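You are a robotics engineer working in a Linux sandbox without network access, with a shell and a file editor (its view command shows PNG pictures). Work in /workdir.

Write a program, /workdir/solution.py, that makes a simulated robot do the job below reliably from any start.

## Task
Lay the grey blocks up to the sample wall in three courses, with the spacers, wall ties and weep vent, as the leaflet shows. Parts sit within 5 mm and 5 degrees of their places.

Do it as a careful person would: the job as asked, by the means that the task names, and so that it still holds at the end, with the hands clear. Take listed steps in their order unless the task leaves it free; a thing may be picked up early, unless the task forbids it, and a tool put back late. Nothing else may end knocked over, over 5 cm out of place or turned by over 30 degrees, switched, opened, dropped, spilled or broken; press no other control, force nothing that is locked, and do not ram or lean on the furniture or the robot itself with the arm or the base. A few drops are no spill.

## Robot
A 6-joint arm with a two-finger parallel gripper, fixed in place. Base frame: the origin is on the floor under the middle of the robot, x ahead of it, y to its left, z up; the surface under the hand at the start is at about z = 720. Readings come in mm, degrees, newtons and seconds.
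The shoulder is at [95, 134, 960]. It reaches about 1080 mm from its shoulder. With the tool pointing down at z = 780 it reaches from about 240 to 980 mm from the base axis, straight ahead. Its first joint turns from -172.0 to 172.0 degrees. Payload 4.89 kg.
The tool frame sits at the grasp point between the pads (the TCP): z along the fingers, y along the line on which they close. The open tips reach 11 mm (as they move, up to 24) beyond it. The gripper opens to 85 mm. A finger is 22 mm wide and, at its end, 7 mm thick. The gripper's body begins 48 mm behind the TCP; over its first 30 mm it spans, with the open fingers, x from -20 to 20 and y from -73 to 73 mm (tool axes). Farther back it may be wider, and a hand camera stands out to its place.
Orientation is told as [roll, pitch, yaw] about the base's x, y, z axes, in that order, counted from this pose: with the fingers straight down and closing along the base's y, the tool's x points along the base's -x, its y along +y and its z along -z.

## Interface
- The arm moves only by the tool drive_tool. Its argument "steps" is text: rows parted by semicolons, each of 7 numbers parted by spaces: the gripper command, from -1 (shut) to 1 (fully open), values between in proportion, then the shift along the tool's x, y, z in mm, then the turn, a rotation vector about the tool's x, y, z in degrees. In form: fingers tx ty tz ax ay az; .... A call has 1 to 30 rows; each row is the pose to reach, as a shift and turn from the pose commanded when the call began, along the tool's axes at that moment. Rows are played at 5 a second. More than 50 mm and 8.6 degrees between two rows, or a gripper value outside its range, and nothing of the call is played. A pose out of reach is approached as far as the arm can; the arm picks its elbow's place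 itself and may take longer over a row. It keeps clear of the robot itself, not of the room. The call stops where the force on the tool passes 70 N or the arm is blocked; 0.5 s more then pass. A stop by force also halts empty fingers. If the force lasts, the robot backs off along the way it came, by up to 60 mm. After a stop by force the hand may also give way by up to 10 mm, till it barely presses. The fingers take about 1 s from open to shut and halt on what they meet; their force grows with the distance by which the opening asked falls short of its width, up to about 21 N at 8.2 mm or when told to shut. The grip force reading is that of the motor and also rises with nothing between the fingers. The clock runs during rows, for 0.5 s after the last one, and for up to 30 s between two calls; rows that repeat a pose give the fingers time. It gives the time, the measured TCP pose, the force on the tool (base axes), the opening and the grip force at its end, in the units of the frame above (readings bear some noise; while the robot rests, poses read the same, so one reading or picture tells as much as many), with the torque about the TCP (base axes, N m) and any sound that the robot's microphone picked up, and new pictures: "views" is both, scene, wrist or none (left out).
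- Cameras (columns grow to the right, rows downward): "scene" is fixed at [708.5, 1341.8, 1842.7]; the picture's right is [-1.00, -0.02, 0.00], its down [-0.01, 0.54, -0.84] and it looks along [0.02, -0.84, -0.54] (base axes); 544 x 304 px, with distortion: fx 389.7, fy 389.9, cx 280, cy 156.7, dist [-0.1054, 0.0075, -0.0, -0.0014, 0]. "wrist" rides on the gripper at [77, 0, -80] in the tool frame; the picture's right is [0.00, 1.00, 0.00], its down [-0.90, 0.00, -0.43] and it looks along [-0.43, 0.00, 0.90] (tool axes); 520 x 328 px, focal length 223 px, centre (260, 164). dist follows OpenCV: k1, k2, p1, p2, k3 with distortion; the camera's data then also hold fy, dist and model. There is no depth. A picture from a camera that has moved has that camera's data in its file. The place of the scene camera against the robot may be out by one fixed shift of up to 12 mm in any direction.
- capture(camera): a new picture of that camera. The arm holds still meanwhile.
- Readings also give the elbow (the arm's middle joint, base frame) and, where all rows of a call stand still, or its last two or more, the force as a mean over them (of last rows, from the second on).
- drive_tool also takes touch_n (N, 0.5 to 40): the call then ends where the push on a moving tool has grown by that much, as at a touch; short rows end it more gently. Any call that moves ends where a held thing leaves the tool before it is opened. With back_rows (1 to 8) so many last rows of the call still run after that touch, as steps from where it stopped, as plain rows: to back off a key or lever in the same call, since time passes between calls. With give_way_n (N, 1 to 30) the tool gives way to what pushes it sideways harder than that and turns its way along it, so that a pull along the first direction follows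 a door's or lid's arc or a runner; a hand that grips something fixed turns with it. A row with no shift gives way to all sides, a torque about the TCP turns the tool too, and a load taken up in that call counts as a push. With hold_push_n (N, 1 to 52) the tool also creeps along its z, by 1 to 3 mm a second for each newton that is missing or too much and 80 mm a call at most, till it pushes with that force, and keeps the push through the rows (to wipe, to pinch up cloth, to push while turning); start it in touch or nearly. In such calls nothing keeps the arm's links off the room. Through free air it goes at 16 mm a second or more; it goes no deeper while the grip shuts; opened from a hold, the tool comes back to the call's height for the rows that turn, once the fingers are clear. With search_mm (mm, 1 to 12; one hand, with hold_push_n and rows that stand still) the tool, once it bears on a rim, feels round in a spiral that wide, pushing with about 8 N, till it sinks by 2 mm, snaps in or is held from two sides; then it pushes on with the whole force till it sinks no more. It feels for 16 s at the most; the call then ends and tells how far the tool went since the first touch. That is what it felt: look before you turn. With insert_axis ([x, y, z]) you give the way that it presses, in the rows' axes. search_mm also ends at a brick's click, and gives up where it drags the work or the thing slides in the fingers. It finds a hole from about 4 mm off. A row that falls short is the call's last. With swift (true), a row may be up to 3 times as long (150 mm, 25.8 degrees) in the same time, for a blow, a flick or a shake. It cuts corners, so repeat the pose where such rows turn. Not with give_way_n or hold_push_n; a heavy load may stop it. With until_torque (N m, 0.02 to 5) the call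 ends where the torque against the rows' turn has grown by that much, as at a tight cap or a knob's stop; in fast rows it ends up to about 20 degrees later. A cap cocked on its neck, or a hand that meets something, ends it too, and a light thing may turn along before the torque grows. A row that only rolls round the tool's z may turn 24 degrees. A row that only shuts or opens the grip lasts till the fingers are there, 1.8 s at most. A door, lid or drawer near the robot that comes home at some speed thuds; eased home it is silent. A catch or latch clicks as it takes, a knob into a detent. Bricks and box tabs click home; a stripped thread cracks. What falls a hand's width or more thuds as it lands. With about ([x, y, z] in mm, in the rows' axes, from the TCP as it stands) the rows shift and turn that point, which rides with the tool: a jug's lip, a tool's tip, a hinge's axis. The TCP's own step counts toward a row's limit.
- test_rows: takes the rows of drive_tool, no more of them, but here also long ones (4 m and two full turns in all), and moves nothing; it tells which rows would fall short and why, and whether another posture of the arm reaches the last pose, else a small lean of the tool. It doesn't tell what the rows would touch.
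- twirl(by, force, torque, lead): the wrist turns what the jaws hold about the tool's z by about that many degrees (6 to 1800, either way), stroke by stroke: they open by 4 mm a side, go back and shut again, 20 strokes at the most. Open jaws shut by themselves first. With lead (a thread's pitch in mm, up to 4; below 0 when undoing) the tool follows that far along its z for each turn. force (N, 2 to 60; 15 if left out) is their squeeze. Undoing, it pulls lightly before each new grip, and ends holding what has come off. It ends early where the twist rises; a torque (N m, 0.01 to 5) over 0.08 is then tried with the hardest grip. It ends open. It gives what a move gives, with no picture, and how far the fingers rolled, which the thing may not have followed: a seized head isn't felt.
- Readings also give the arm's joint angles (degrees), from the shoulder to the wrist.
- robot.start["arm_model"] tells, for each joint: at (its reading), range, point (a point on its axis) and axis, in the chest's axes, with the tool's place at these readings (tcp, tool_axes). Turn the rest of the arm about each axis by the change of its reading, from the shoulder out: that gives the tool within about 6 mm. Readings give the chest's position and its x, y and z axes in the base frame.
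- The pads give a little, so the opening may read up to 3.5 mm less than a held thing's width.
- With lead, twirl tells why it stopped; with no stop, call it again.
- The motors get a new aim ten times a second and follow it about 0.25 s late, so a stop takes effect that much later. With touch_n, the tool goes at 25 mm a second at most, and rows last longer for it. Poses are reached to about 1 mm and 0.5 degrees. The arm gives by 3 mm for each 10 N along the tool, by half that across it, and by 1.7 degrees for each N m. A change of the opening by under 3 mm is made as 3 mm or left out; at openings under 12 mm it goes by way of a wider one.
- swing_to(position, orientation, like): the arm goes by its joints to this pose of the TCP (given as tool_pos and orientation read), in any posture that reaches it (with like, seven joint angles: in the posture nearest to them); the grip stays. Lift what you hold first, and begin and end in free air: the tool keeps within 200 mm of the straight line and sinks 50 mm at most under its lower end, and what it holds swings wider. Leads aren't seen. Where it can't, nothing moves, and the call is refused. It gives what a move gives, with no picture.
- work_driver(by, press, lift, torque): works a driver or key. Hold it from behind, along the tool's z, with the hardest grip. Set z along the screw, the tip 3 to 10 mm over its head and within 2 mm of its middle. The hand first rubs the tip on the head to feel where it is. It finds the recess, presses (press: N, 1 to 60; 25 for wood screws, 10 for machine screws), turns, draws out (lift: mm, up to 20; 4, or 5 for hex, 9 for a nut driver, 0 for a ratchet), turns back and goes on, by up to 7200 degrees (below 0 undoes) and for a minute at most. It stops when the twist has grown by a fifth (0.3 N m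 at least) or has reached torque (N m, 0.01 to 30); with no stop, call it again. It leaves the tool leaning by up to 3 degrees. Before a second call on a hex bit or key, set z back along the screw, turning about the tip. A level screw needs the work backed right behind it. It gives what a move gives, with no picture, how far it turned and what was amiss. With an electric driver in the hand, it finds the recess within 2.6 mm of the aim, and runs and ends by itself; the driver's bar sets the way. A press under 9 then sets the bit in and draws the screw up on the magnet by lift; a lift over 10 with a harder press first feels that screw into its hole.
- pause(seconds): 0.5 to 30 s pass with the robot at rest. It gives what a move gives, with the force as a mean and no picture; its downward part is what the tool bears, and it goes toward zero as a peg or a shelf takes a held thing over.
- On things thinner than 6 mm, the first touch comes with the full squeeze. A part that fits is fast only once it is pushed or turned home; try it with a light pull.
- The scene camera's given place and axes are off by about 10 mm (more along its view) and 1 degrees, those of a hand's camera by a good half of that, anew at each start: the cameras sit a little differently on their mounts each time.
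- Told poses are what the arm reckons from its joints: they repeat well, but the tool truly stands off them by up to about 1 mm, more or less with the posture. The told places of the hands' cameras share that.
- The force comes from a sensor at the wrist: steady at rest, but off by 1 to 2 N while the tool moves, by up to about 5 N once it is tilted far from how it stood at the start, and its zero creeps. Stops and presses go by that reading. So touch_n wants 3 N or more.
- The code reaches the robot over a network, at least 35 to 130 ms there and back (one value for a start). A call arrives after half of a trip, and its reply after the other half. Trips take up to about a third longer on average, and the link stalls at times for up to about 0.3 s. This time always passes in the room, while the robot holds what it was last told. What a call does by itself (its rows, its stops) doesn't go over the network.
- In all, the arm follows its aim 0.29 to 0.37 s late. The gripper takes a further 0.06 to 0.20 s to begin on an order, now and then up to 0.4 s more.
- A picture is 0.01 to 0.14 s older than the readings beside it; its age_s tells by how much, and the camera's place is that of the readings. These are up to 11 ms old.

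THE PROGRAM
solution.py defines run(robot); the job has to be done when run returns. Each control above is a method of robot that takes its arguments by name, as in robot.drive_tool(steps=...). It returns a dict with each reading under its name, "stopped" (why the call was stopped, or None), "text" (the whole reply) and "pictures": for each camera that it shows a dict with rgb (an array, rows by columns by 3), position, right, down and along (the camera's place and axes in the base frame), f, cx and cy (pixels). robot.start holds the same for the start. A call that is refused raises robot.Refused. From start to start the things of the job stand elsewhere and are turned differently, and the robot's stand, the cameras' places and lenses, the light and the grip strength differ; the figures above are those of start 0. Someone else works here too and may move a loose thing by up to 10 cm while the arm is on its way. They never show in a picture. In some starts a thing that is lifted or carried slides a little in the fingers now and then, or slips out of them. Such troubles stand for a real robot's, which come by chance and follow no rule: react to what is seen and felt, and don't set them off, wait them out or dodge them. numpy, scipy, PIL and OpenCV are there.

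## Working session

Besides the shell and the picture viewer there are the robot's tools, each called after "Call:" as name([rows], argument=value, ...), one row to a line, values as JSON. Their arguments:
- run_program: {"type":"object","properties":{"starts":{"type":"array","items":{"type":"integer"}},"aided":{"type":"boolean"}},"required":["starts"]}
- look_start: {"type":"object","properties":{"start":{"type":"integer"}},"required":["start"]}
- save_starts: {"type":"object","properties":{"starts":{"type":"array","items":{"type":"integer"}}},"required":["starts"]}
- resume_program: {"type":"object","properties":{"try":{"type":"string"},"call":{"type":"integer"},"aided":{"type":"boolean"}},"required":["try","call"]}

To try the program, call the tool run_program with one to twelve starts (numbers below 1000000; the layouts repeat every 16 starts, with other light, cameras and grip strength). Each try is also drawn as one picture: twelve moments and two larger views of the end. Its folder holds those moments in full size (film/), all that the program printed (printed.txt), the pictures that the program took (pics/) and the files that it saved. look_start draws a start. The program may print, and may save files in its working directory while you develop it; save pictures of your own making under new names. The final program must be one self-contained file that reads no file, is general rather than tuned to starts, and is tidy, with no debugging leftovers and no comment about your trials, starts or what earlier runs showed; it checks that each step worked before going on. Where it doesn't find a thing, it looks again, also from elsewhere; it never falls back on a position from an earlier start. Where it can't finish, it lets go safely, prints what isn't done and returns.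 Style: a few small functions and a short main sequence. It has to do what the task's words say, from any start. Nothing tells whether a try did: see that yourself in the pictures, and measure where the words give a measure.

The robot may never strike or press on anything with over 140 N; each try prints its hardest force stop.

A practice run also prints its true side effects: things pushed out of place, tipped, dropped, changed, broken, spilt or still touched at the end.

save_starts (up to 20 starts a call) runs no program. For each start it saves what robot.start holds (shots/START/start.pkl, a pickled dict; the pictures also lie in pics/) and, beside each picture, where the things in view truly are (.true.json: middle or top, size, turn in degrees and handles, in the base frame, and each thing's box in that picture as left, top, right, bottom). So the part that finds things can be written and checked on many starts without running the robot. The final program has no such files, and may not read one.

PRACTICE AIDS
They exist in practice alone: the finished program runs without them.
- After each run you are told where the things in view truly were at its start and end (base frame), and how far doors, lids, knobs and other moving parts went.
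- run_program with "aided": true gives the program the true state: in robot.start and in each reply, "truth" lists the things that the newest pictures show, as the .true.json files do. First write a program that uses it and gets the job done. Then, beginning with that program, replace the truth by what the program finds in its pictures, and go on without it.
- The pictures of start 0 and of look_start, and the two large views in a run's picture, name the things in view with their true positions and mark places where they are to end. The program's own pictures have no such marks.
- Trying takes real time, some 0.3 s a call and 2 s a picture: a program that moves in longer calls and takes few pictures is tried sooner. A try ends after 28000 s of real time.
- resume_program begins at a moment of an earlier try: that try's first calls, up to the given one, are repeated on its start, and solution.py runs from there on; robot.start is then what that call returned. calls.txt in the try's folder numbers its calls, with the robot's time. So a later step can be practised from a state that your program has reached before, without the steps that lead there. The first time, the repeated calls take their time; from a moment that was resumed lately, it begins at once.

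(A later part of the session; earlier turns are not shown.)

```bash
cd /workdir && cat src/c_view.py src/d_things.py
```

```text
# ---------------------------------------------------------------- pictures

class View:
    """A picture of the hand's camera; `mount` corrects the camera's told pose."""

    def __init__(self, picture, tool, opening, mount):
        self.shot, self.tool, self.fields = (picture, tool, opening), tool, {}
        self.told = frame(np.c_[picture["right"], picture["down"], picture["along"]], picture["position"])
        self.camera = self.told @ nudge(mount)
        self.eye = self.camera[:3, 3]
        self.focal, self.centre = picture["f"], np.array([picture["cx"], picture["cy"]]) - 0.5
        fingers = np.zeros(picture["rgb"].shape[:2], np.uint8)
        for finger in moved(tool, finger_boxes(opening)):
            cv2.fillConvexPoly(fingers, cv2.convexHull(self.project(corners(finger)).astype(np.int32)), 1)
        self.rgb = picture["rgb"].astype(np.float32)
        self.rgb[fingers > 0] = np.nan

    def project(self, points):
        local = apply(inverse(self.camera), points)
        return local[..., :2] / np.maximum(local[..., 2:], 1) * self.focal + self.centre

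    def colours(self, points):
        return sample(self.rgb, self.project(points))

    def field(self, finder, blur):
        if (finder, blur) not in self.fields:
            self.fields[finder, blur] = smoothed(self.field(finder, 0), blur) if blur else finder(self.rgb)
        return self.fields[finder, blur]

    def rectified(self, grid, blockers):
        """The picture on a grid of points; NaN where they are hidden or seen too flat."""
        coarse = grid[::4, ::4]
        hidden = hidden_by(blockers, coarse.reshape(-1, 3), self.eye).reshape(coarse.shape[:2])
        hidden |= unit(self.eye - coarse)[..., 2] < 0.5
        colours = self.colours(grid)
        colours[cv2.resize(hidden.astype(np.float32), grid.shape[1::-1]) > 0.2] = np.nan
        return colours


def sample(image, pixels):
    """The image's values at an array of (column, row) places; NaN outside."""
    flat = pixels.reshape(-1, 2).astype(np.float32)
    rows = np.resize(flat, (len(flat) // 1024 + 1, 1024, 2))
    values = cv2.remap(image, rows, None, cv2.INTER_LINEAR, borderValue=(np.nan,) * 4)
    return values.reshape(-1, *image.shape[2:])[:len(flat)].reshape(*pixels.shape[:-1], *image.shape[2:])


def smoothed(image, blur):
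    """A blurred image that keeps its NaN to themselves."""
    known = cv2.GaussianBlur(np.isfinite(image).astype(np.float32), (0, 0), blur)
    return cv2.GaussianBlur(np.nan_to_num(image), (0, 0), blur) / np.maximum(known, 1e-3) + 0 * image


def mean_of(values, axis=0, prior=1e-6):
    """The mean of what is not NaN; `prior` counts as that many more zeros."""
    return np.nansum(values, axis) / (np.isfinite(values).sum(axis) + prior)


def peaks(score, size, least):
    """Indices of the local maxima, best first."""
    found = np.argwhere((score == maximum_filter(score, size)) & (score > least))
    return sorted(map(tuple, found), key=lambda index: -score[index])


def slopes(image):
    """How steep an image is, and which way, as unit vectors with twice the angle."""
    dx, dy = cv2.Sobel(image, -1, 1, 0) / 8, cv2.Sobel(image, -1, 0, 1) / 8
    size = np.sqrt((dx * dx + dy * dy).sum(2)) + 1e-3
    return size, np.dstack([(dx * dx - dy * dy).sum(2), 2 * (dx * dy).sum(2)]) / size[..., None] ** 2


def edge_field(rgb):
    """Edges as such vectors; a clear edge has length 1 in any light."""
    size, way = slopes(smoothed(rgb, 0.7))
    return way * (size / (cv2.dilate(np.nan_to_num(size), np.ones((5, 5))) + 1 + 0.015 * rgb.mean(2)))[..., None]


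def crest_field(rgb):
    """Sharp edges alone, without the soft shading that is seen from near by."""
    size, way = slopes(smoothed(16 * np.sqrt(rgb + 10), 0.6))
    crest = np.maximum(size - smoothed(size, 1.5), 0)
    return way * (crest / (crest + 0.5 + 0.1 * size))[..., None]


def redness(rgb):
    return np.clip((np.log((rgb[..., 0] + 10) / (rgb[..., 1] + 10)) - 0.4) / 0.3, 0, 1)


def red_field(rgb):
    """The outlines of red things alone."""
    return crest_field(np.dstack([20 * redness(smoothed(rgb, 0.5))] * 2))


@lru_cache
def wire_field(width=0.8):
    """A finder of lines of that width that are brighter and bluer than both their sides."""
    def finder(rgb):
        shine = smoothed(np.log(rgb[..., 2] + 15), width)
        dx, dy, dxx, dyy, dxy = (cv2.Sobel(shine, -1, a, b) / 4 * (width / 0.8) ** (a + b)
                                 for a, b in ((1, 0), (0, 1), (2, 0), (0, 2), (1, 1)))
        field = np.dstack([dyy - dxx, -2 * dxy])
        size = np.linalg.norm(field, axis=2) + 1e-6
        ridge = np.maximum(np.minimum(size, -dxx - dyy) - 0.5 * np.hypot(dx, dy), 0)
        return field * (ridge / (ridge + 0.04) / size)[..., None]
    return finder


def doubled(tangents):
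    """What the edge field shows where an edge runs along these tangents."""
    x, y = tangents[..., 0], tangents[..., 1]
    return np.stack([y * y - x * x, -2 * x * y], -1)


def level_grid(T, x, y, z, step):
    """A grid of points on a level plane of the frame T."""
    xs, ys = np.meshgrid(np.arange(x[0], x[1], step), np.arange(y[0], y[1], step))
    return apply(T, np.stack([xs, ys, np.full(xs.shape, z)], -1))


# ---------------------------------------------------------------- finding shapes by their edges
# An edge sample is a row of: point, tangent, the normals of the two faces that meet there, and how far
# the edge is seen beside the point (the two sides of a wire).

def segment(a, b, face_a=UP, face_b=UP, spacing=6.0, beside=0.0):
    a, b = np.array(a, float), np.array(b, float)
    count = max(1, round(np.linalg.norm(b - a) / spacing))
    points = a + np.outer((np.arange(count) + 0.5) / count, b - a)
    return np.hstack([points, np.tile(np.r_[unit(b - a), face_a, face_b, beside], (count, 1))])


def wire(a, b, sides=(0.0,), spacing=6.0):
    return np.vstack([segment(a, b, 0 * UP, 0 * UP, spacing, beside) for beside in sides])


def ring(middle, radius, count=24, face=UP, outer=False):
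    out, face = circle(count), np.tile(face, (count, 1))
    return np.c_[middle + radius * out, np.cross(UP, out), face, out if outer else face, np.zeros(count)]


def rectangle(x, y, z, spacing=6.0):
    points = [(x[0], y[0], z), (x[1], y[0], z), (x[1], y[1], z), (x[0], y[1], z)]
    return np.vstack([segment(a, b, spacing=spacing) for a, b in zip(points, points[1:] + points[:1])])


def outline(one_box, spacing=6.0):
    """All twelve edges of a box."""
    middle, half = one_box
    return np.vstack([segment(*apply(middle, half * (i * b + j * c + [-a, a])), middle[:3, :3] @ b * i,
                              middle[:3, :3] @ c * j, spacing)
                      for a, b, c in (np.roll(np.eye(3), k, 0) for k in range(3)) for i in (-1, 1) for j in (-1, 1)])


def visible(view, edges, T, blockers):
    """The edge samples that face the camera and have nothing before them."""
    points = apply(T, edges[:, :3])
    to_eye = unit(view.eye - points) @ T[:3, :3]
    facing = np.maximum((to_eye * edges[:, 6:9]).sum(1), (to_eye * edges[:, 9:12]).sum(1)) > 0.1
    facing |= ~edges[:, 6:9].any(1)
    facing &= abs((to_eye * edges[:, 3:6]).sum(1)) < 0.95
    return edges[facing & ~hidden_by(blockers, points, view.eye)]


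def evidence(view, edges, poses, finder=edge_field, blur=0):
    """How well the picture shows each edge sample (columns) at each of the poses (rows); NaN if unseen."""
    local = (inverse(view.camera) @ poses).astype(np.float32)
    edges, rotations = edges.astype(np.float32), local[:, :3, :3].transpose(0, 2, 1)
    points, tangents = edges[:, :3] @ rotations + local[:, None, :3, 3], edges[:, 3:6] @ rotations
    depth = np.maximum(points[..., 2:], 1)
    rays = points[..., :2] / depth
    along = unit(tangents[..., :2] - rays * tangents[..., 2:])
    rays += along[..., ::-1] * np.float32([1, -1]) * edges[:, 12:] / depth
    return (sample(view.field(finder, blur), rays * view.focal + view.centre) * doubled(along)).sum(-1)


def quality(views, edges, T, blockers=(), finder=edge_field):
    """How clearly the edges are there, from 0 to about 0.8."""
    values = [evidence(view, visible(view, edges, T, blockers), T[None], finder)[0] for view in views]
    return mean_of(np.concatenate(values), prior=0.05 * len(edges))


def climb(seen, T, spread, pivot, blurs, reach=1.0, caution=0.0):
    """(score, pose) that fits best near T. `seen` lists (view, edges, finder), `spread` is the doubt in the six
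    freedoms of the pivot, `reach` how many spreads wide the search starts and `caution` the price of straying."""
    def poses(steps):
        return T @ pivot @ nudges(steps * spread) @ inverse(pivot)

    def shown(steps, blur):
        return np.hstack([evidence(view, edges, poses(steps), finder, blur) for view, edges, finder in seen])

    def score(steps, blur):
        return np.nan_to_num(shown(steps, blur), nan=0.1).sum(1) / count - caution * (steps ** 2).sum(1)
    random, freedoms = np.random.default_rng(0), np.count_nonzero(spread)
    mean, scatter = np.zeros((1, 6)), reach * np.diag(np.sign(spread))
    count = np.isfinite(shown(mean, 0)).sum() + 5
    for blur in np.repeat(blurs, 2 + freedoms // 2):
        steps = mean + random.standard_normal((30 * freedoms, 6)) @ scatter
        best = steps[np.argsort(-score(steps, blur))[:5 * freedoms]]
        scatter = np.linalg.qr(np.vstack([(best - mean) * np.sqrt(0.9 / len(best)), 0.3 * scatter]), "r")
        mean = best.mean(0, keepdims=True)
    return score(mean, 0)[0], poses(mean)[0]


def refine(views, edges, T, spread, blockers=(), pivot=np.eye(4), blurs=(3, 1.5, 0), finder=edge_field):
    return climb([(view, visible(view, edges, T, blockers), finder) for view in views], T, spread, pivot, blurs)[1]


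def correlate(field, edges, step, yaws):
    """For each place of a level edge field: how well a flat outline fits there, and at which heading."""
    field = np.nan_to_num(field) @ np.complex64([1, -1j])
    reach = int(np.linalg.norm(edges[:, :2], axis=1).max() / step) + 2
    scores = []
    for yaw in yaws:
        kernel, T = np.zeros((2 * reach + 1,) * 2, np.complex64), turn(z=yaw)
        columns, rows = np.rint(reach - apply(T, edges[:, :3])[:, :2] / step).astype(int).T
        np.add.at(kernel, (rows, columns), doubled(apply(T, edges[:, 3:6])) @ [1, 1j] / len(edges))
        scores.append(fftconvolve(field, kernel, "same").real)
    return np.max(scores, 0), np.array(yaws)[np.argmax(scores, 0)]


def spot(views, edges, area, yaws, count, blockers=(), step=2.5, finder=edge_field):
    """Likely poses, in an area (frame, x range, y range), of a thing with this flat outline on its top."""
    T, x, y = area
    grid = level_grid(T, x, y, np.median(edges[:, 2]), step)
    field = mean_of([finder(view.rectified(grid, blockers)) for view in views], prior=0.3)
    score, yaw = correlate(smoothed(field.astype(np.float32), 1), edges, step, yaws)
    return [T @ shift(x[0] + step * column, y[0] + step * row) @ turn(z=yaw[row, column])
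            for row, column in peaks(score, 15, 0.05)[:count]]


# ---------------------------------------------------------------- the things of the job

Grip = namedtuple("Grip", "pose width cost")


class Kind:
    """A sort of part. `turns` leave it the same, `entry` is how deep it goes into its place, `drop` how far
    it may be let sink there, `touch` the push that shows it is down, and `rest` how it lies on the bench.
    `sliding` and `slipping` are the doubts in its pose on the bench and in the tool's frame, and `plain` is
    the least quality of a true fit from near by."""

    def __init__(self, name, boxes, edges, grips, turns, entry, drop=0, touch=4, rest=np.eye(4),
                 sliding=(3, 3, 0, 0, 0, 2), slipping=(3, 0.4, 3, 0.4, 4, 0.4), plain=0.37):
        self.name, self.boxes, self.edges, self.grips, self.turns = name, boxes, edges, grips, turns
        self.entry, self.drop, self.touch, self.rest = entry, drop, touch, rest
        self.sliding, self.slipping, self.plain = sliding, slipping, plain
        self.points = np.vstack([np.vstack([corners(one), outline(one, 25)[:, :3]]) for one in boxes])
        self.middle = shift(*self.points.mean(0))


class Part:
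    def __init__(self, kind, pose):
        self.kind, self.pose = kind, pose

    @property
    def boxes(self):
        return moved(self.pose, self.kind.boxes)

    @property
    def points(self):
        return apply(self.pose, self.kind.points)


def grip(anchor, width, depth, pitch=0, cost=0.0):
    """The fingers close along the anchor's y, with their tips that far beyond it."""
    return Grip(anchor @ turn(y=pitch) @ frame(DOWNWARD, 0) @ shift(z=depth - tip_reach(width)),
                width, cost + abs(pitch) / 5)


def about_z(step):
    return [turn(z=yaw) for yaw in range(0, 360, step)]


def block_kind(name, holes):
    x, y, chamfer = (np.ptp(holes) + PITCH - JOINT) / 2, BLOCK_WIDTH / 2, BLOCK_HEIGHT - 0.9
    edges = [rectangle((-x, x), (-y, y), chamfer)] + [ring((hole, 0, chamfer), HOLE_RADIUS) for hole in holes]
    grips = [grip(shift(z=42) @ half, BLOCK_WIDTH, 20, pitch) for half in about_z(180) for pitch in range(-40, 41, 10)]
    return Kind(name, [box((-x, x), (-y, y), (0, BLOCK_HEIGHT))], np.vstack(edges), grips, about_z(180), STUD,
                touch=4 + 0.1 * x)


def spacer_kind():
    top = 2 * STUD + JOINT
    edges = [ring((0, 0, STUD), FLANGE, 36, -UP, True), ring((0, 0, top - STUD), FLANGE, 36, UP, True),
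             ring((0, 0, 0), STUD_TIP, 16, -UP), ring((0, 0, top), STUD_TIP, 16),
             ring((0, 0, STUD), STUD_FOOT, 16, -UP), ring((0, 0, top - STUD), STUD_FOOT, 16)]
    boxes = [box((-23, 23), (-12, 12), (STUD, top - STUD), turn(z=yaw)) for yaw in (0, 60, 120)]
    grips = [grip(shift(z=top / 2) @ yaw, 2 * FLANGE, 7 - abs(pitch) / 15, pitch)
             for yaw in about_z(20) for pitch in (0, -22, 22, -44, 44)]
    return Kind("spacer", boxes + [box((-11, 11), (-11, 11), (0, top))], np.vstack(edges), grips, about_z(45), STUD, 8,
                sliding=(3, 3, 0, 0, 0, 0), slipping=(3, 0.4, 3, 1, 4, 0), plain=0.2)


TIE_MIDDLE = shift(-TIE_LENGTH / 2)


def tie_wires():
    """The tie lies along x, with its knees at the origin and its hooks down."""
    x, y, z = -TIE_LENGTH, TIE_HALF_WIDTH, -TIE_HOOK
    bends = [(0, y, z), (0, y, 0), (x, y, 0), (x, -y, 0), (0, -y, 0), (0, -y, z)]
    return list(zip(bends, bends[1:]))


def tie_kind():
    boxes = [box(*zip(np.minimum(a, b) - WIRE, np.maximum(a, b) + WIRE)) for a, b in tie_wires()]
    edges = np.vstack([wire(a, b, (-WIRE, WIRE), 4) for a, b in tie_wires()])
    backs = {44: 0, 52: 1, 36: 1, 26: 3, 12: 6, 66: 6, 80: 6, 92: 6}
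    grips = [grip(shift(-back) @ turn(x=roll) @ turn(z=yaw), 2 * (TIE_HALF_WIDTH + WIRE), depth, pitch,
                  cost + (11 - depth) / 2 + yaw / 60 + abs(roll) / 3)
             for back, cost in backs.items() for yaw in (0, 180) for pitch in range(-45, 46, 15)
             for depth, roll in ((11, 0), (7, 0), (11, -15), (11, 15))]
    grips += [grip(shift(-back, side * TIE_HALF_WIDTH) @ turn(x=roll) @ half, 2 * WIRE, 7, cost=15 + backs[back])
              for back in (44, 80) for side in (-1, 1) for roll in range(0, 360, 15) for half in about_z(180)]
    return Kind("tie", boxes, edges, grips, about_z(360), TIE_HOOK + WIRE, 7, rest=turn(y=-15.5) @ inverse(TIE_MIDDLE),
                slipping=(3, 0.4, 3, 2, 4, 0.4), plain=0.3)


def vent_kind():
    """The vent stands along x, its grille towards -x."""
    x, y, z = VENT_SIZE
    body = box((-x / 2, x / 2), (-y / 2, y / 2), (0, z))
    grips = [grip(shift(z=z) @ half, y, 12) for half in about_z(180)]
    return Kind("vent", [body], outline(body, 3), grips, about_z(360), BLOCK_HEIGHT, 10)


FULL, HALF = block_kind("block", (-PITCH / 2, PITCH / 2)), block_kind("half block", (0,))
SPACER, TIE, VENT = spacer_kind(), tie_kind(), vent_kind()


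def leaflet_steps():
    """The parts and their places in the wall's frame, in the leaflet's order."""
    def blocks(course, *places):
        return [(kind, shift(x, 0, PLATE + course * COURSE)) for kind, x in places]

    def spacers(course):
        return [(SPACER, shift(x, 0, PLATE + course * COURSE + BLOCK_HEIGHT - STUD)) for x in PEGS]

    def ties(brackets):
        return [(TIE, shift(*hole + WIRE * UP) @ turn(z=90)) for hole in brackets]
    pair = (FULL, -PITCH), (FULL, PITCH)
    return (blocks(0, *pair) + [(VENT, shift(0, 6, PLATE) @ turn(z=90))] + spacers(0) + ties(BRACKETS[:2])
            + blocks(1, (FULL, 0), (HALF, PEGS[0]), (HALF, PEGS[3])) + spacers(1) + ties(BRACKETS[2:])
            + blocks(2, *pair))


STEPS = leaflet_steps()
BENCH = (-553, 553), (-225, 422)
TALL_BOXES = [box((-198.5, 198.5), (113, 138), (0, 147)), box((-198.5, 198.5), (138, 230), (0, 142)),  # sample wall
              box((-240, 240), (254, 425), (0, 102)), box((-256, 256), (236, 460), (102, 125)),  # leaflet's stand
              box((-228, 228), (0, 120), (0, 300), shift(0, 236, 125) @ turn(x=-24))]  # leaflet
ROOM_BOXES = (TALL_BOXES + [box(*BENCH, (-40, 0)), box((-212, 212), (-36, 232), (0, PLATE)),
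                            box((645, 1200), (-195, 500), (-700, 1200)), box((570, 700), (174, 500), (-20, 1200))]
              + [box((x - 11, x + 11), (-11, 11), (0, PLATE + STUD)) for x in PEGS]
              + [box((x - 26, x + 26), (86, 113), (z - 4, z)) for x, _, z in BRACKETS])
WALL_TOP = np.vstack([ring(hole, BRICK_HOLE_RADIUS) for hole in BRICK_HOLES]
                     + [rectangle((-198.5, 198.5), (113, 138), 147, 12)])
WALL_EDGES = np.vstack([WALL_TOP] + [ring((x, 0, PLATE + STUD), STUD_TIP, 16) for x in PEGS]
                       + [ring(hole + (x, 0, 0), 4.5, 8) for hole in BRACKETS for x in (-TIE_HALF_WIDTH, TIE_HALF_WIDTH)])
RAILS = [((-100, 100), (39.5, 63.5)), ((-100, 100), (-60.5, -44))]
RACK_BOXES = ([box(x, y, (0, 32.5)) for x, y in RAILS]
              + [box((-154, 100), (-65, 68), (0, 4)), box((-145, -122), (-28, 28), (0, 16))])
RACK_EDGES = np.vstack([rectangle(x, y, 32.5) for x, y in RAILS]
                       + [ring((x + side, 51.4, 32.5), 4.5, 8) for x in (-69.8, 0, 69.8) for side in (-16, 16)])
VENT_IN_RACK = shift(-133.6, 1, 4.5) @ turn(z=90)
```

```bash
cd /workdir && cat src/e_find.py src/f_site.py
```

```text
# ---------------------------------------------------------------- finding the things in pictures

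LEVEL = (3, 3, 0, 0, 0, 3)
CLEAR, LIKELY = 0.5, 0.35


def best_fits(views, edges, guesses, spread, blockers=()):
    """(quality, pose) for each guess, best first."""
    poses = [refine(views, edges, T, spread, blockers) for T in guesses]
    return sorted(((quality(views, edges, T, blockers), T) for T in poses), key=lambda fit: -fit[0])


def overlaps(part, others, depth=5.0):
    core = np.array([middle[:3, 3] for middle, _ in part.boxes])
    return any(distance_to(other.boxes, np.vstack([part.points, core])).min() < -depth for other in others)


def spot_wall(view):
    """(quality, rough pose) of the sample wall in one picture."""
    area = shift(*view.eye[:2], BENCH_Z), (-700, 700), (-700, 700)
    guesses = spot([view], WALL_TOP, area, range(0, 360, 3), 6, step=4)
    return max(best_fits([view], WALL_TOP, guesses, (5, 5, 8, 0, 0, 2)), key=lambda fit: fit[0], default=(0, None))


def find_blocks(views, area, blockers, known):
    found = []
    for kind in (FULL, HALF):
        guesses = spot(views, kind.edges, area, range(0, 180, 4), 12, blockers)
        for grade, T in best_fits(views, kind.edges, guesses, LEVEL, blockers):
            if grade > CLEAR and not overlaps(Part(kind, T), known + found):
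                found.append(Part(kind, T))
    return found


def find_spacers(views, area, blockers, known, floor=0.0):
    """Upright ones, and those that lie on the rim of their flange."""
    middle, found = shift(z=STUD + JOINT / 2), []
    grid = level_grid(*area, floor + 20, 4)
    red = smoothed(mean_of([redness(view.rectified(grid, blockers)) for view in views], prior=0.3), 2.5)
    for index in peaks(red, 9, 0.45):
        place = shift(*grid[index] - 20 * UP)
        fits = best_fits(views, SPACER.edges, [place], (3, 3, 0, 0, 0, 0), blockers)
        if fits[0][0] < CLEAR - 0.1:
            lying = [place @ yaw @ shift(z=height) @ turn(y=lean) @ inverse(middle)
                     for lean, height in ((44, 20.5), (90, FLANGE)) for yaw in about_z(45)]
            fits += best_fits(views, SPACER.edges, [place] + lying, (3, 3, 3, 10, 10, 0), blockers)
        grade, T = max(fits, key=lambda fit: fit[0])
        if grade > LIKELY - 0.1 and not overlaps(Part(SPACER, T), known + found):
            found.append(Part(SPACER, T))
    return found


TIE_LEG = wire((-TIE_LENGTH / 2, 0, 0), (TIE_LENGTH / 2, 0, 0))
TIE_LINES = np.vstack([wire(a, b, spacing=spacing) for (a, b), spacing in zip(tie_wires(), (8, 5, 2, 5, 8))])


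def tie_grade(views, T, blockers):
    return (quality(views, TIE_LINES, T, blockers, wire_field()) + quality(views, TIE.edges, T, blockers)) / 2


def tie_on_leg(views, leg, blockers, floor):
    """(quality, pose) of the tie that has one of its legs there, with its loop towards the leg's -x."""
    poses = np.array([leg @ turn(x=roll) @ shift(TIE_LENGTH / 2 + along, side * TIE_HALF_WIDTH)
                      for along in (-12, -6, 0, 6, 12) for roll in range(0, 360, 10) for side in (-1, 1)])
    score = mean_of(np.hstack([evidence(view, TIE_LINES, poses, wire_field(), 1.5) for view in views]), 1)
    lowest = (poses[:, 2, :3] @ TIE_LINES[:, :3].T + poses[:, 2, 3:]).min(1)
    score += 0.01 * poses[:, 2, 2] - 0.003 * np.maximum(floor - lowest, 0)
    T = refine(views, TIE_LINES, poses[score.argmax()], (4, 2, 3, 6, 3, 2), blockers, TIE_MIDDLE, (1.5, 0), wire_field())
    return tie_grade(views, T, blockers), T


def find_ties(views, area, blockers, known, wanted, heights=(10, 22, 34)):
    floor, found = area[0][2, 3], []
    legs = [T @ shift(z=z) for z in heights
            for T in spot(views, TIE_LEG + z * np.eye(13)[2], area, range(0, 180, 5), 20, blockers, finder=wire_field())]
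    for leg in sorted(legs, key=lambda T: -quality(views, TIE_LEG, T, blockers, wire_field()))[:40]:
        if len(found) >= wanted:
            break
        if any(distance_to(part.boxes, apply(leg, TIE_LEG[:, :3])).mean() < 10 for part in known + found):
            continue
        leg = refine(views, TIE_LEG, leg, (8, 3, 8, 0, 10, 3), blockers, blurs=(1.5, 0), finder=wire_field())
        grade, T = max((tie_on_leg(views, leg @ half, blockers, floor) for half in about_z(180)), key=lambda fit: fit[0])
        tie = Part(TIE, T)
        DEBUG.append((round(grade, 2), T))  #dev
        if grade > 0.42 and tie.points[:, 2].min() > floor - 12 \
                and all(distance_to(part.boxes, tie.points).mean() > 10 for part in known + found):
            found.append(tie)
    return found


def find_rack(views, area, blockers):
    return best_fits(views, RACK_EDGES, spot(views, RACK_EDGES, area, range(0, 360, 4), 3, blockers), LEVEL, blockers)[0][1]


def find_vent(views, area, blockers, rack):
    grade, T = best_fits(views, VENT.edges, [rack @ VENT_IN_RACK], (2, 2, 2, 0, 0, 2), blockers)[0]
    return [Part(VENT, T)] if grade > LIKELY else []


WALL_MIDDLE = shift(0, 120, 100)


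def sighting(view, wall):
    """(quality, points of the sample wall, their pixels) in one picture."""
    T = refine([view], WALL_EDGES, wall, (8, 8, 8, 0, 0, 1), moved(wall, TALL_BOXES), WALL_MIDDLE, (6, 3, 1.5))
    T = refine([view], WALL_EDGES, T, (1.5, 1.5, 2, 0.5, 0.5, 0.5), moved(T, TALL_BOXES), WALL_MIDDLE, (1.5, 0, 0))
    edges = visible(view, WALL_EDGES, T, moved(T, TALL_BOXES))
    points = edges[evidence(view, edges, T[None])[0] > 0.4, :3]
    return quality([view], WALL_EDGES, T, moved(T, TALL_BOXES)), points, view.project(apply(T, points))


def calibrate(views, wall):
    """The wall's pose and the correction of the camera's mount, from views of the wall from several sides."""
    def placed(x):
        return wall @ shift(*x[6:9]) @ turn(z=x[9])

    def misfit(x):
        errors = [view.project(apply(view.camera @ inverse(view.told @ nudge(x[:6])) @ placed(x), points)) - pixels
                  for view, _, points, pixels in seen]
        return np.r_[np.vstack(errors).ravel(), x[:3] / 10, x[3:6]]
    x = np.zeros(10)
    for _ in range(2):
        seen = [(view, *sighting(view, placed(x))) for view in (View(*old.shot, x[:6]) for old in views)]
        seen = [entry for entry in seen if entry[1] > 0.4]
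        if len(seen) < 4:
            raise Trouble("the sample wall is not seen clearly")
        x = least_squares(misfit, x, loss="soft_l1", f_scale=0.4).x
    return placed(x), x[:6]
DEBUG=[]  #dev


# ---------------------------------------------------------------- moving about and looking

# A viewpoint is a target in the wall's frame and the bearing, lean and distance from which it is seen.
WALL_VIEWS = [((0, 110, 100), 90, 10, 330), ((-40, 100, 100), 20, 25, 260), ((0, 60, 100), -40, 0, 240),
              ((0, 90, 100), 90, 40, 300), ((0, 100, 100), 90, 5, 220), ((40, 100, 100), 160, 25, 260),
              ((0, 40, 100), 230, 0, 240)]
BENCH_VIEWS = [((-350, -80, 0), 180, 15, 400), ((-380, 150, 0), 170, 28, 430), ((-370, 230, 0), 110, 30, 430),
               ((-380, 60, 0), 100, 25, 420), ((-80, -70, 0), 90, 10, 400), ((150, -70, 0), 90, 10, 400),
               ((400, 80, 0), 100, 25, 380), ((380, 280, 0), 90, 20, 380), ((400, 170, 0), 0, 22, 380),
               ((380, -60, 0), 20, 20, 380)]
LOOKING_DOWN = frame([[0, 1, 0], [1, 0, 0], [0, 0, -1]], 0)
HEADROOM = box(*BENCH, (0, BLOCK_HEIGHT))


class Site:
    """The robot and what it knows of the bench. The pose of `held` is in the tool's frame."""

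    def __init__(self, robot):
        self.robot, self.arm, self.mount = robot, Arm(robot), np.zeros(6)
        self.camera = inverse(self.arm.tool) @ self.view(robot.start).told
        self.wall, self.rack, self.loose, self.laid, self.held, self.surveyed = None, [], [], [], None, False

    def view(self, reply):
        return View(reply["pictures"]["wrist"], self.arm.tool, self.arm.opening, self.mount)

    def snap(self):
        return self.view(self.robot.capture(camera="wrist"))

    def wanted(self, kind):
        """How many parts of a kind are still to be laid."""
        return sum(other is kind for other, _ in STEPS[len(self.laid):])

    def obstacles(self, but=None):
        parts = [part for part in self.loose + self.laid if part is not but]
        return moved(self.wall, ROOM_BOXES) + self.rack + boxes_of(parts)

    def airspace(self):
        """The obstacles, and the layer over the bench in which anything may lie."""
        return self.obstacles() + moved(self.wall, [HEADROOM])

    def go(self, *stops, **options):
        """Drives straight from stop to stop; it is trouble if anything ends the move."""
        legs = zip((self.arm.tool, *stops), stops)
        stopped = self.arm.play([T for a, b in legs for T in self.arm.path(a, b)], **options)
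        if stopped:
            raise Trouble(stopped)


def boxes_of(parts):
    return [one for part in parts for one in part.boxes]


def waypoints(site, T):
    """Poses above T and drawn back from it, towards the robot or the front of the bench."""
    inwards, front = unit((site.arm.shoulder - T[:3, 3]) * [1, 1, 0]), -site.wall[:3, 1]
    rises = {max(0, site.wall[2, 3] + height - T[2, 3]) for height in (0, 160, 230, 300)}
    backs = 0 * front, 60 * inwards, 200 * inwards, 100 * front, 300 * front, 100 * (front - site.wall[:3, 0])
    return [shift(*back + rise * UP) @ T for rise in rises for back in backs]


def travel(site, goal):
    """Goes through free air by the shortest way that leaves room, over anything that may lie on the bench."""
    arm, start, obstacles = site.arm, site.arm.tool, site.airspace()

    def room(T):
        return arm.clearance(T, round(arm.asked), obstacles, site.held.points if site.held else NO_LOAD)

    def risk(a, b):
        total = 0
        for T in arm.path(a, b, step=15, angle=5):
            if (free := room(T)) < least:
                return np.inf
            total += max(0, 20 - free) ** 2 / 4
        return total
    least = min(room(start), room(goal), 4) - 3
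    stops = [start, goal] + [T for end in (start, goal) for T in waypoints(site, end) if room(T) > 4]
    queue, reached = [(0, 0, True, (0,))], set()
    while queue and queue[0][0] < np.inf:
        _, cost, checked, way = heapq.heappop(queue)
        here = stops[way[-1]]
        if way[-1] in reached:
            continue
        if not checked:
            cost += risk(stops[way[-2]], here)
            heapq.heappush(queue, (cost + gap(here, goal)[0], cost, True, way))
        elif here is goal:
            return site.go(*[stops[index] for index in way[1:]])
        else:
            reached.add(way[-1])
            for index, T in enumerate(stops):
                more = cost + 40 + gap(here, T)[0]
                heapq.heappush(queue, (more + gap(T, goal)[0], more, False, way + (index,)))
    raise Trouble("there is no clear way for the arm")


def look(site, viewpoints):
    """Pictures from as near to the viewpoints as there is room for."""
    views, obstacles = [], site.airspace()
    changes = sorted(itertools.product(range(-60, 61, 15), range(-20, 31, 10)), key=lambda c: abs(c[0]) / 15 + abs(c[1]) / 10)
    for target, bearing, lean, distance in viewpoints:
        poses = (site.wall @ shift(*target) @ turn(z=bearing + more) @ turn(y=-lean - steeper) @ LOOKING_DOWN
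                 @ shift(z=-distance) @ inverse(site.camera) for more, steeper in changes)
        T = next((T for T in poses if site.arm.clearance(T, FULL_OPEN, obstacles) > 15), None)
        if T is not None:
            travel(site, T)
            views.append(site.snap())
    return views


def look_at(site, part):
    target = apply(inverse(site.wall), part.points.mean(0))
    return look(site, [(target, bearing, 25, 210) for bearing in (10, 90, 170)])


def find_wall(site):
    """Finds the sample wall from high up, then measures it and the camera's mount from near by."""
    home = site.arm.tool
    for swing in (0, -45, 45, -90, 90):
        site.go(shift(*home[:2, 3], 1230) @ turn(z=swing) @ turn(y=-12) @ frame(DOWNWARD, 0))
        grade, site.wall = spot_wall(site.snap())
        if grade < CLEAR:
            continue
        grade, site.wall = spot_wall(*look(site, [((0, 60, 100), 90, 15, 420)]))
        if grade > CLEAR:
            site.wall, site.mount = calibrate(look(site, WALL_VIEWS), site.wall)
            return
    raise Trouble("the sample wall is not to be seen")


def survey(site, swing=0):
    """Finds the rack and all loose parts anew; `swing` turns the bearings for another look."""
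    site.arm.asked = FULL_OPEN
    views = look(site, [(target, bearing + swing, *rest) for target, bearing, *rest in BENCH_VIEWS])
    area, laid = (site.wall, (-590, 590), (-260, 440)), site.laid
    blockers = moved(site.wall, TALL_BOXES) + boxes_of(laid)
    rack = find_rack(views, area, blockers)
    site.rack = moved(rack, RACK_BOXES)
    found = find_blocks(views, area, blockers, laid)
    blockers += boxes_of(found)
    found += find_spacers(views, area, blockers, laid + found)
    found += find_ties(views, area, blockers, laid + found, site.wanted(TIE))
    if site.wanted(VENT):
        found += find_vent(views, area, blockers + site.rack, rack)
    site.loose, site.surveyed = found, True
    LOG(site, "survey", views=views)  #dev
```

```bash
cd /workdir && cat src/g_plan.py src/h_act.py src/z_dev.py
```

```text
# ---------------------------------------------------------------- choosing how to take a part

Plan = namedtuple("Plan", "cost part grip opening goal")
APPROACH = 70.0
SLACK = 10.0
HOOK_DIP = 8.0
EASY = 11.0
KEEP_FREE = box((-199, 199), (-28, 113), (0, 300))


def crowding(room):
    """The cost of having only that much room."""
    return np.inf if room < 1.5 else max(0, 8 - room)


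def way_in(T):
    return [T @ shift(z=-back) for back in (APPROACH, 40, 20, 0)]


def way_out(kind, T):
    """Straight up out of its seat, then back along the fingers."""
    free = shift(z=kind.entry + 3) @ T
    return [free, free @ shift(z=kind.entry - APPROACH)]


def hover_height(site, kind, goal):
    return max(kind.entry + 20, site.wall[2, 3] + APPROACH - Part(kind, goal).points[:, 2].min())


def ways_to_take(site, part, grips):
    """Plans without a goal, for the grips that the hand can come to, cheapest first."""
    obstacles, plans = site.obstacles(part), []
    for one in grips:
        T = part.pose @ one.pose
        if T[2, 2] > -0.5 or (shut := crowding(site.arm.clearance(T, one.width, obstacles))) == np.inf:
            continue
        for play in (26, 16, 9):
            opening = min(one.width + play, FULL_OPEN)
            room = min(site.arm.clearance(pose, opening, obstacles) for pose in way_in(T))
            cost = one.cost + tilt(T) / 10 + max(shut, crowding(room)) + (26 - play) / 6
            plans.append(Plan(cost, part, one, opening, None))
    return sorted((plan for plan in plans if plan.cost < np.inf), key=lambda plan: plan.cost)


def can_lift(site, plan):
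    kind, obstacles = plan.part.kind, site.obstacles(plan.part)
    load = apply(inverse(plan.grip.pose), kind.points)
    return all(site.arm.clearance(T, plan.grip.width, obstacles, load) > 0
               for T in way_out(kind, plan.part.pose @ plan.grip.pose))


def room_to_put(site, kind, goal, hold, width, but=None):
    """The room for the hand where it leaves a part that it holds like that."""
    T, obstacles = shift(z=kind.drop) @ goal @ inverse(hold), site.obstacles(but)
    poses = way_in(T) + [shift(z=hover_height(site, kind, goal)) @ T]
    return min(site.arm.clearance(pose, width + SLACK, obstacles) for pose in poses)


def best_plan(site, parts, goals):
    """The cheapest way to take one of the parts and put it at one of the goals; None if there is none."""
    best = Plan(np.inf, None, None, None, None)
    takes = [plan for part in parts for plan in ways_to_take(site, part, part.kind.grips)]
    for plan in sorted(takes, key=lambda plan: plan.cost):
        if plan.cost >= best.cost:
            break
        if not can_lift(site, plan):
            continue
        part, one = plan.part, plan.grip
        for goal in goals:
            room = room_to_put(site, part.kind, goal, inverse(one.pose), one.width, part)
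            twist = site.arm.roll(goal @ one.pose) - site.arm.roll(part.pose @ one.pose)
            cost = plan.cost + max(crowding(room) - 4, 0) + abs(twist) / 180 + tilt(goal @ one.pose) / 30
            if cost < best.cost:
                best = plan._replace(cost=cost, goal=goal)
    return best if best.part else None


def in_the_way(site):
    zone = moved(site.wall, [KEEP_FREE])
    return [part for part in site.loose if distance_to(zone, part.points).min() < 4]


def is_handy(site, part, T):
    """Whether the part could be taken with ease if it lay at T."""
    pose, part.pose = part.pose, T
    plans = ways_to_take(site, part, [one for one in part.kind.grips if one.cost < 4.5])
    handy = any(plan.cost < EASY - 3 and can_lift(site, plan) for plan in plans[:6])
    part.pose = pose
    return handy


def on_bench(site, kind, T):
    """The pose T, raised or lowered till the part touches the bench."""
    return shift(z=site.wall[2, 3] - Part(kind, T).points[:, 2].min()) @ T


def free_places(site, part):
    """Poses in which a part may rest on the bench, clear of the wall and handy, nearest first."""
    spots = level_grid(site.wall, (-480, 481), (-170, 251), 0, 30).reshape(-1, 3)
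    obstacles, bench = site.obstacles(part) + moved(site.wall, [KEEP_FREE]), moved(site.wall, [HEADROOM])
    for place in sorted(spots, key=lambda point: np.linalg.norm(point - part.pose[:3, 3])):
        for yaw in about_z(90):
            T = on_bench(site, part.kind, frame(site.wall[:3, :3], place) @ yaw @ part.kind.rest)
            footprint = Part(part.kind, T).points * [1, 1, 0] + (site.wall[2, 3] + 28) * UP
            if distance_to(obstacles, footprint).min() > 20 and distance_to(bench, footprint).max() < -20 \
                    and distance_to(obstacles[-1:], footprint).min() > 45 and is_handy(site, part, T):
                yield T


def hook(hole, bearing, lean):
    """The shut fingers, leaning, with the lower edge of their tips dipped into a hole."""
    edge = shift(*hole) @ turn(z=bearing) @ shift(-HOOK_DIP / np.tan(np.radians(2 * lean)), 0, -HOOK_DIP)
    return edge @ turn(y=-lean) @ frame(DOWNWARD, 0) @ shift(-11, 0, -tip_reach(0))


def trail(site, block, hole, step):
    """The poses of a block that is pulled by a hole, step after step, as far as it runs free."""
    beside = [one for one in site.obstacles(block) if corners(one)[:, 2].max() > site.wall[2, 3] + 1]
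    least, T = min(distance_to(beside, block.points).min() - 1, 10), block.pose
    for _ in range(20):
        ahead = apply(T, hole) + step
        swing = np.degrees(np.arctan2(step @ T[:3, 1] * np.sign(hole[0]), 130))
        T = frame((turn(z=swing) @ T)[:3, :3], ahead) @ shift(*-hole)
        if distance_to(beside, Part(block.kind, T).points).min() < least:
            return
        yield T


def pull_plan(site, block):
    """(first, last pose of the tool) to pull a block by its near hole to where it is handy; None if none does."""
    holes = [np.array([x, 0, BLOCK_HEIGHT]) for x in ((-PITCH / 2, PITCH / 2) if block.kind is FULL else (0,))]
    hole = min(holes, key=lambda hole: np.linalg.norm(apply(block.pose, hole) - site.arm.shoulder))
    x, y, _ = apply(block.pose, hole) - site.arm.shoulder
    obstacles, options = site.obstacles(block), []
    for bearing in np.degrees(np.arctan2(y, x)) + np.arange(-75, 76, 15):
        step = -12 * turn(z=bearing)[:3, 0]
        poses = list(trail(site, block, hole, step))
        count = next((n + 3 for n in range(1, len(poses) - 2, 2) if is_handy(site, block, poses[n])), 0)
        for side, lean in itertools.product((0, -20, 20, -40, 40), (30, 37, 44)) if count else ():
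            T = hook(apply(block.pose, hole), bearing + side, lean)
            way = [T @ shift(z=-APPROACH)] + [shift(*n * step) @ T for n in range(count + 1)]
            room = min(site.arm.clearance(pose, 0, obstacles) for pose in way)
            options.append((crowding(room - 4) + abs(side) / 10 + lean / 10 + count / 5, T, way[-1]))
    cost, *ends = min(options, key=lambda option: option[0], default=[np.inf])
    return ends if cost < np.inf else None


# ---------------------------------------------------------------- taking and laying

def cues(part, view):
    """The outlines by which a part is measured from near by, each with its finder."""
    found = [(part.kind.edges, crest_field)]
    if part.kind is SPACER:
        found.append((SPACER.edges, red_field))
    if part.kind is TIE:
        pixels = WIRE * view.focal / np.linalg.norm(view.eye - part.points.mean(0))
        found.append((np.vstack([TIE_LINES] * 2), wire_field(round(np.clip(pixels / 2, 0.8, 3), 1))))
    return found


def fit_part(views, part, spread, blockers, pivot):
    """(quality, pose) of a part; it is taken to be where it is thought to be unless elsewhere fits clearly better."""
    seen = [(view, visible(view, edges, part.pose, blockers), finder) for view in views for edges, finder in cues(part, view)]
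    searches = ((1, 0), 0.25), ((3, 1.5, 0, 0), 1), ((6, 3, 1.5, 0, 0), 2)
    _, T = max((climb(seen, part.pose, spread, pivot, *search, 0.004) for search in searches), key=lambda fit: fit[0])
    return mean_of(np.hstack([evidence(view, edges, T[None], finder)[0] for view, edges, finder in seen]), prior=5), T


def confirm(site, part, views, spread, within):
    """Measures a part again; it is trouble if it is not there any more."""
    grade, T = fit_part(views, part, spread, site.obstacles(part), part.kind.middle)
    LOG(site, "confirm", part, views, T, grade)  #dev
    if grade < part.kind.plain or np.linalg.norm(Part(part.kind, T).points - part.points, axis=1).mean() > within:
        raise Trouble(f"the {part.kind.name} is not where it was")
    part.pose = T


def inspect(site, part):
    """Measures a part from three sides if it is thin or lies askew; tells whether it did."""
    if part.kind not in (TIE, VENT) and tilt(part.pose) < 5:
        return False
    confirm(site, part, look_at(site, part), (2, 2, 3, 4, 3, 2), 10)
    return True


def take(site, plan):
    """Comes to the part, sees that it is still between the fingers, shuts them and lifts it out."""
    part, arm, kind = plan.part, site.arm, plan.part.kind
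    arm.asked = plan.opening
    travel(site, way_in(part.pose @ plan.grip.pose)[0])
    confirm(site, part, [site.snap()], kind.sliding, 8)
    site.go(part.pose @ plan.grip.pose @ shift(z=20 - APPROACH))
    site.go(part.pose @ plan.grip.pose, touch_n=5)
    confirm(site, part, [site.snap()], kind.sliding, 4)
    off = inverse(arm.tool) @ part.pose @ plan.grip.pose
    arm.set_fingers(0)
    LOG(site, f"shut {arm.opening}")  #dev
    if abs(arm.opening + 1 - plan.grip.width) > 5:
        raise Trouble(f"the {kind.name} is not in the fingers")
    site.loose.remove(part)
    site.held = Part(kind, shift(off[0, 3], 0, off[2, 3]) @ turn(y=rotation_vector(off)[1]) @ inverse(plan.grip.pose))
    site.go(*way_out(kind, arm.tool))


def measure_held(site):
    """Sees how the part sits in the fingers now, and gives its pose."""
    view, held = site.snap(), site.held
    for pitches in ((0,), (0, -12, 12, -25, 25, -40, 40)):
        holds = [turn(y=pitch) @ held.pose for pitch in pitches]
        grade, T = max((fit_part([view], Part(held.kind, view.tool @ hold), held.kind.slipping, site.obstacles(),
                                 inverse(hold)) for hold in holds), key=lambda fit: fit[0])
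        LOG(site, "held", Part(held.kind, view.tool @ held.pose), [view], T, grade)  #dev
        if grade > held.kind.plain:
            held.pose = inverse(view.tool) @ T
            break
    return view.tool @ held.pose


def is_seated(kind, T, goal):
    offsets = Part(kind, T).points - Part(kind, goal).points
    return np.linalg.norm(offsets.mean(0)[:2]) < 4.5 and offsets[:, 2].mean() < kind.drop + 3 and np.ptp(offsets[:, 2]) < 8


def release(site):
    """Opens the fingers a little and draws them back."""
    site.arm.set_fingers(site.arm.opening + SLACK)
    site.held = None
    site.go(site.arm.tool @ shift(z=-APPROACH))


def carry(site, goal):
    """Brings the held part above a place and sees how it is held."""
    travel(site, shift(z=hover_height(site, site.held.kind, goal)) @ goal @ inverse(site.held.pose))
    measure_held(site)


def lower(site, goal):
    """Lowers the held part till it touches."""
    arm, held, kind = site.arm, site.held, site.held.kind
    if room_to_put(site, kind, goal, held.pose, round(arm.opening)) < -1:
        raise Trouble(f"the {kind.name} has slid too far in the fingers")
    target = goal @ inverse(held.pose)
    site.go(shift(z=kind.entry + 8) @ target)
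    site.go(shift(z=kind.entry + 4) @ target)
    stopped = arm.move(shift(z=-kind.touch / 2) @ target, touch_n=kind.touch)
    LOG(site, f"down {stopped and stopped[:60]} {(inverse(target) @ arm.tool)[:3, 3].round(1)}")  #dev
    if not arm.is_holding():
        raise Trouble(f"the {kind.name} has slipped out")


def put(site, goal):
    """Sets the held part into its place, trying beside it if it rides on something, and lets go."""
    kind = site.held.kind
    carry(site, goal)
    for x, y in ((0, 0), (0, 0), (2, 0), (-2, 0), (0, 2), (0, -2)):
        lower(site, goal @ shift(x, y))
        if is_seated(kind, measure_held(site), goal):
            return release(site)
        site.go(shift(z=kind.entry + 12) @ goal @ inverse(site.held.pose))
        measure_held(site)
    raise Trouble(f"the {kind.name} does not go into its place")


def set_down(site, goal):
    """Leaves the held part on the bench."""
    part = Part(site.held.kind, goal)
    carry(site, goal)
    lower(site, goal)
    release(site)
    site.loose.append(part)


def set_aside(site, part):
    """Moves a loose part to a free place, right way up or so nearly that it falls that way."""
    inspect(site, part)
    places = list(itertools.islice(free_places(site, part), 24))
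    for roll in (0, 30, -30):
        if plan := best_plan(site, [part], [on_bench(site, part.kind, T @ turn(x=roll)) for T in places]):
            take(site, plan)
            site.surveyed = not roll
            return set_down(site, plan.goal)
    raise Trouble(f"a {part.kind.name} cannot be taken where it lies")


def pull(site, block, first, last):
    """Hooks a block by a hole and pulls it along the bench."""
    site.arm.asked, site.surveyed = 0, False
    travel(site, first @ shift(z=-APPROACH))
    confirm(site, block, [site.snap()], block.kind.sliding, 4)
    site.go(shift(z=HOOK_DIP + 6) @ first)
    site.go(first, touch_n=6)
    site.go(last, touch_n=25)
    site.go(site.arm.tool @ shift(z=-APPROACH))


def choose(site, parts, goals):
    """The plan for the farthest part that is easy to lay, as the growing wall will bar the way to it.
    A block that is not easy is pulled nearer instead; then there is no plan yet."""
    for part in sorted(parts, key=lambda part: -np.linalg.norm(part.pose[:3, 3] - site.arm.shoulder)):
        plan = best_plan(site, [part], goals)
        if plan and plan.cost < EASY:
            return plan
        if part.kind in (FULL, HALF) and (ends := pull_plan(site, part)):
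            LOG(site, f"pull {apply(inverse(site.wall), part.pose[:3, 3]).round()} tilt {tilt(ends[0]):.0f} by {((ends[1] - ends[0])[:3, 3] @ site.wall[:3, :3]).round()}")  #dev
            return pull(site, part, *ends)
    return best_plan(site, parts, goals) or set_aside(site, parts[0])


def advance(site, kind, goal):
    """Does the next thing that is needed to lay a part; true once it is laid."""
    goals = [goal @ same for same in kind.turns]
    parts = [part for part in site.loose if part.kind is kind]
    for part in in_the_way(site)[:1]:
        return set_aside(site, part)
    if not parts:
        raise Trouble(f"no {kind.name} is to be seen")
    plan = choose(site, parts, goals)
    if plan and inspect(site, plan.part):
        plan = best_plan(site, [plan.part], goals)
    if plan is None:
        return False
    LOG(site, f"plan {kind.name} cost {plan.cost:.1f} open {plan.opening} tilt {tilt(plan.part.pose @ plan.grip.pose):.0f}")  #dev
    take(site, plan)
    put(site, plan.goal)
    part = Part(kind, plan.goal)
    confirm(site, part, [site.snap()], (2, 2, 1, 0, 0, kind.sliding[5]), 4)
    site.laid.append(part)
    return True


def is_laid(site, kind, goal):
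    """Whether a part that has gone missing is in its place after all; then it is counted as laid."""
    part = Part(kind, goal)
    site.loose = [other for other in site.loose if other.kind is not kind or not overlaps(other, [part], 0)]
    if sum(other.kind is kind for other in site.loose) >= site.wanted(kind):
        return False
    grade, T = fit_part(look_at(site, part), part, (2, 2, 2, 1, 1, 1), site.obstacles(), part.kind.middle)
    LOG(site, "is_laid", part, [], T, grade)  #dev
    if grade > kind.plain + 0.05 and abs(Part(kind, T).points - part.points).max() < 4:
        site.laid.append(Part(kind, T))
        return True
    return False


def get_clear(site):
    """Sets down what is still held and draws the hand back."""
    if site.held and site.arm.is_holding():
        kind = site.held.kind
        site.go(*way_out(kind, site.arm.tool))
        for goal in free_places(site, Part(kind, measure_held(site))):
            if room_to_put(site, kind, goal, site.held.pose, round(site.arm.opening)) > 1:
                return set_down(site, goal)
        site.arm.move(shift(z=-300) @ site.arm.tool, touch_n=kind.touch)
    if site.held or site.arm.clearance(site.arm.tool, round(site.arm.opening), site.airspace()) < 10:
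        release(site)


def lay(site, kind, goal):
    for attempt in range(12):
        try:
            if not site.surveyed:
                get_clear(site)
                survey(site, (0, 25, -25)[attempt % 3])
                if attempt and is_laid(site, kind, goal):
                    return
            if advance(site, kind, goal):
                return
        except Trouble as trouble:
            print(f"looking again: {trouble}")
            site.surveyed = False
    raise Trouble(f"the {kind.name} could not be laid")


def run(robot):
    site = Site(robot)
    try:
        find_wall(site)
        for kind, place in STEPS:
            lay(site, kind, site.wall @ place)
    except Trouble as trouble:
        print(f"stopped: {trouble}; not laid:", ", ".join(kind.name for kind, _ in STEPS[len(site.laid):]))


import pickle as _pk
_EVENTS=[]
_NAMES={'block':'slim block','half block':'slim half block','spacer':'joint spacer','tie':'wall tie','vent':'weep vent'}
def _fmt(site,T):
    L=inverse(site.wall)@T
    return ' '.join(f'{v:.1f}' for v in L[:3,3])+' | '+' '.join(f'{v:.1f}' for v in Rotation.from_matrix(L[:3,:3]).as_euler('xyz',degrees=True))
def LOG(site,tag,part=None,views=(),T=None,grade=None):
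    r=site.arm.reply; line=f"[{site.robot.n} t{r['time_s']:.0f}] {tag}"
    truth=site.robot.truth
    if tag=='survey':
        line+=' '+', '.join(f"{p.kind.name}({(inverse(site.wall)@p.pose)[0,3]:.0f},{(inverse(site.wall)@p.pose)[1,3]:.0f}{'' if tilt(p.pose)<3 else ',t%d'%tilt(p.pose)})" for p in site.loose)
    if part is not None:
        d=inverse(part.pose)@T
        line+=f" {part.kind.name} q{grade:.2f} at {_fmt(site,T)} d "+' '.join(f'{v:.1f}' for v in np.r_[d[:3,3],rotation_vector(d)])
        if truth:
            P=Part(part.kind,np.eye(4)).points; c=apply(T,(P.min(0)+P.max(0))/2)
            t=min(truth,key=lambda t:np.linalg.norm(c-t['centre']))
            line+=f" ERR {((c-t['centre'])@site.wall[:3,:3]).round(1)} yaw {(heading(T)-t['yaw']+45)%90-45:.1f} tilt {t.get('tilt')}"
    print(line)
    _EVENTS.append(dict(n=site.robot.n,tag=tag,wall=site.wall,mount=site.mount,rack=site.rack,truth=truth,T=T,grade=grade,
        part=part and (part.kind.name,part.pose),views=[({k:v for k,v in w.shot[0].items() if k!='rgb'},)+w.shot[1:] for w in views],
        loose=[(p.kind.name,p.pose) for p in site.loose if p is not part],laid=[(p.kind.name,p.pose) for p in site.laid]))
class _Robot:
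    truth=None
    def __init__(self,robot): self.robot,self.start,self.Refused,self.n=robot,robot.start,robot.Refused,0
    def __getattr__(self,name):
        def call(**k):
            self.n+=1; r=getattr(self.robot,name)(**k)
            if name=='capture': self.truth=r.get('truth')
            for p in (r.get('pictures') or {}).values(): p['n']=self.n
            return r
        return call
_run=run
def run(robot):
    np.set_printoptions(suppress=True,precision=1,linewidth=170)
    try: _run(_Robot(robot))
    finally: _pk.dump(_EVENTS,open('events.pkl','wb'))
```

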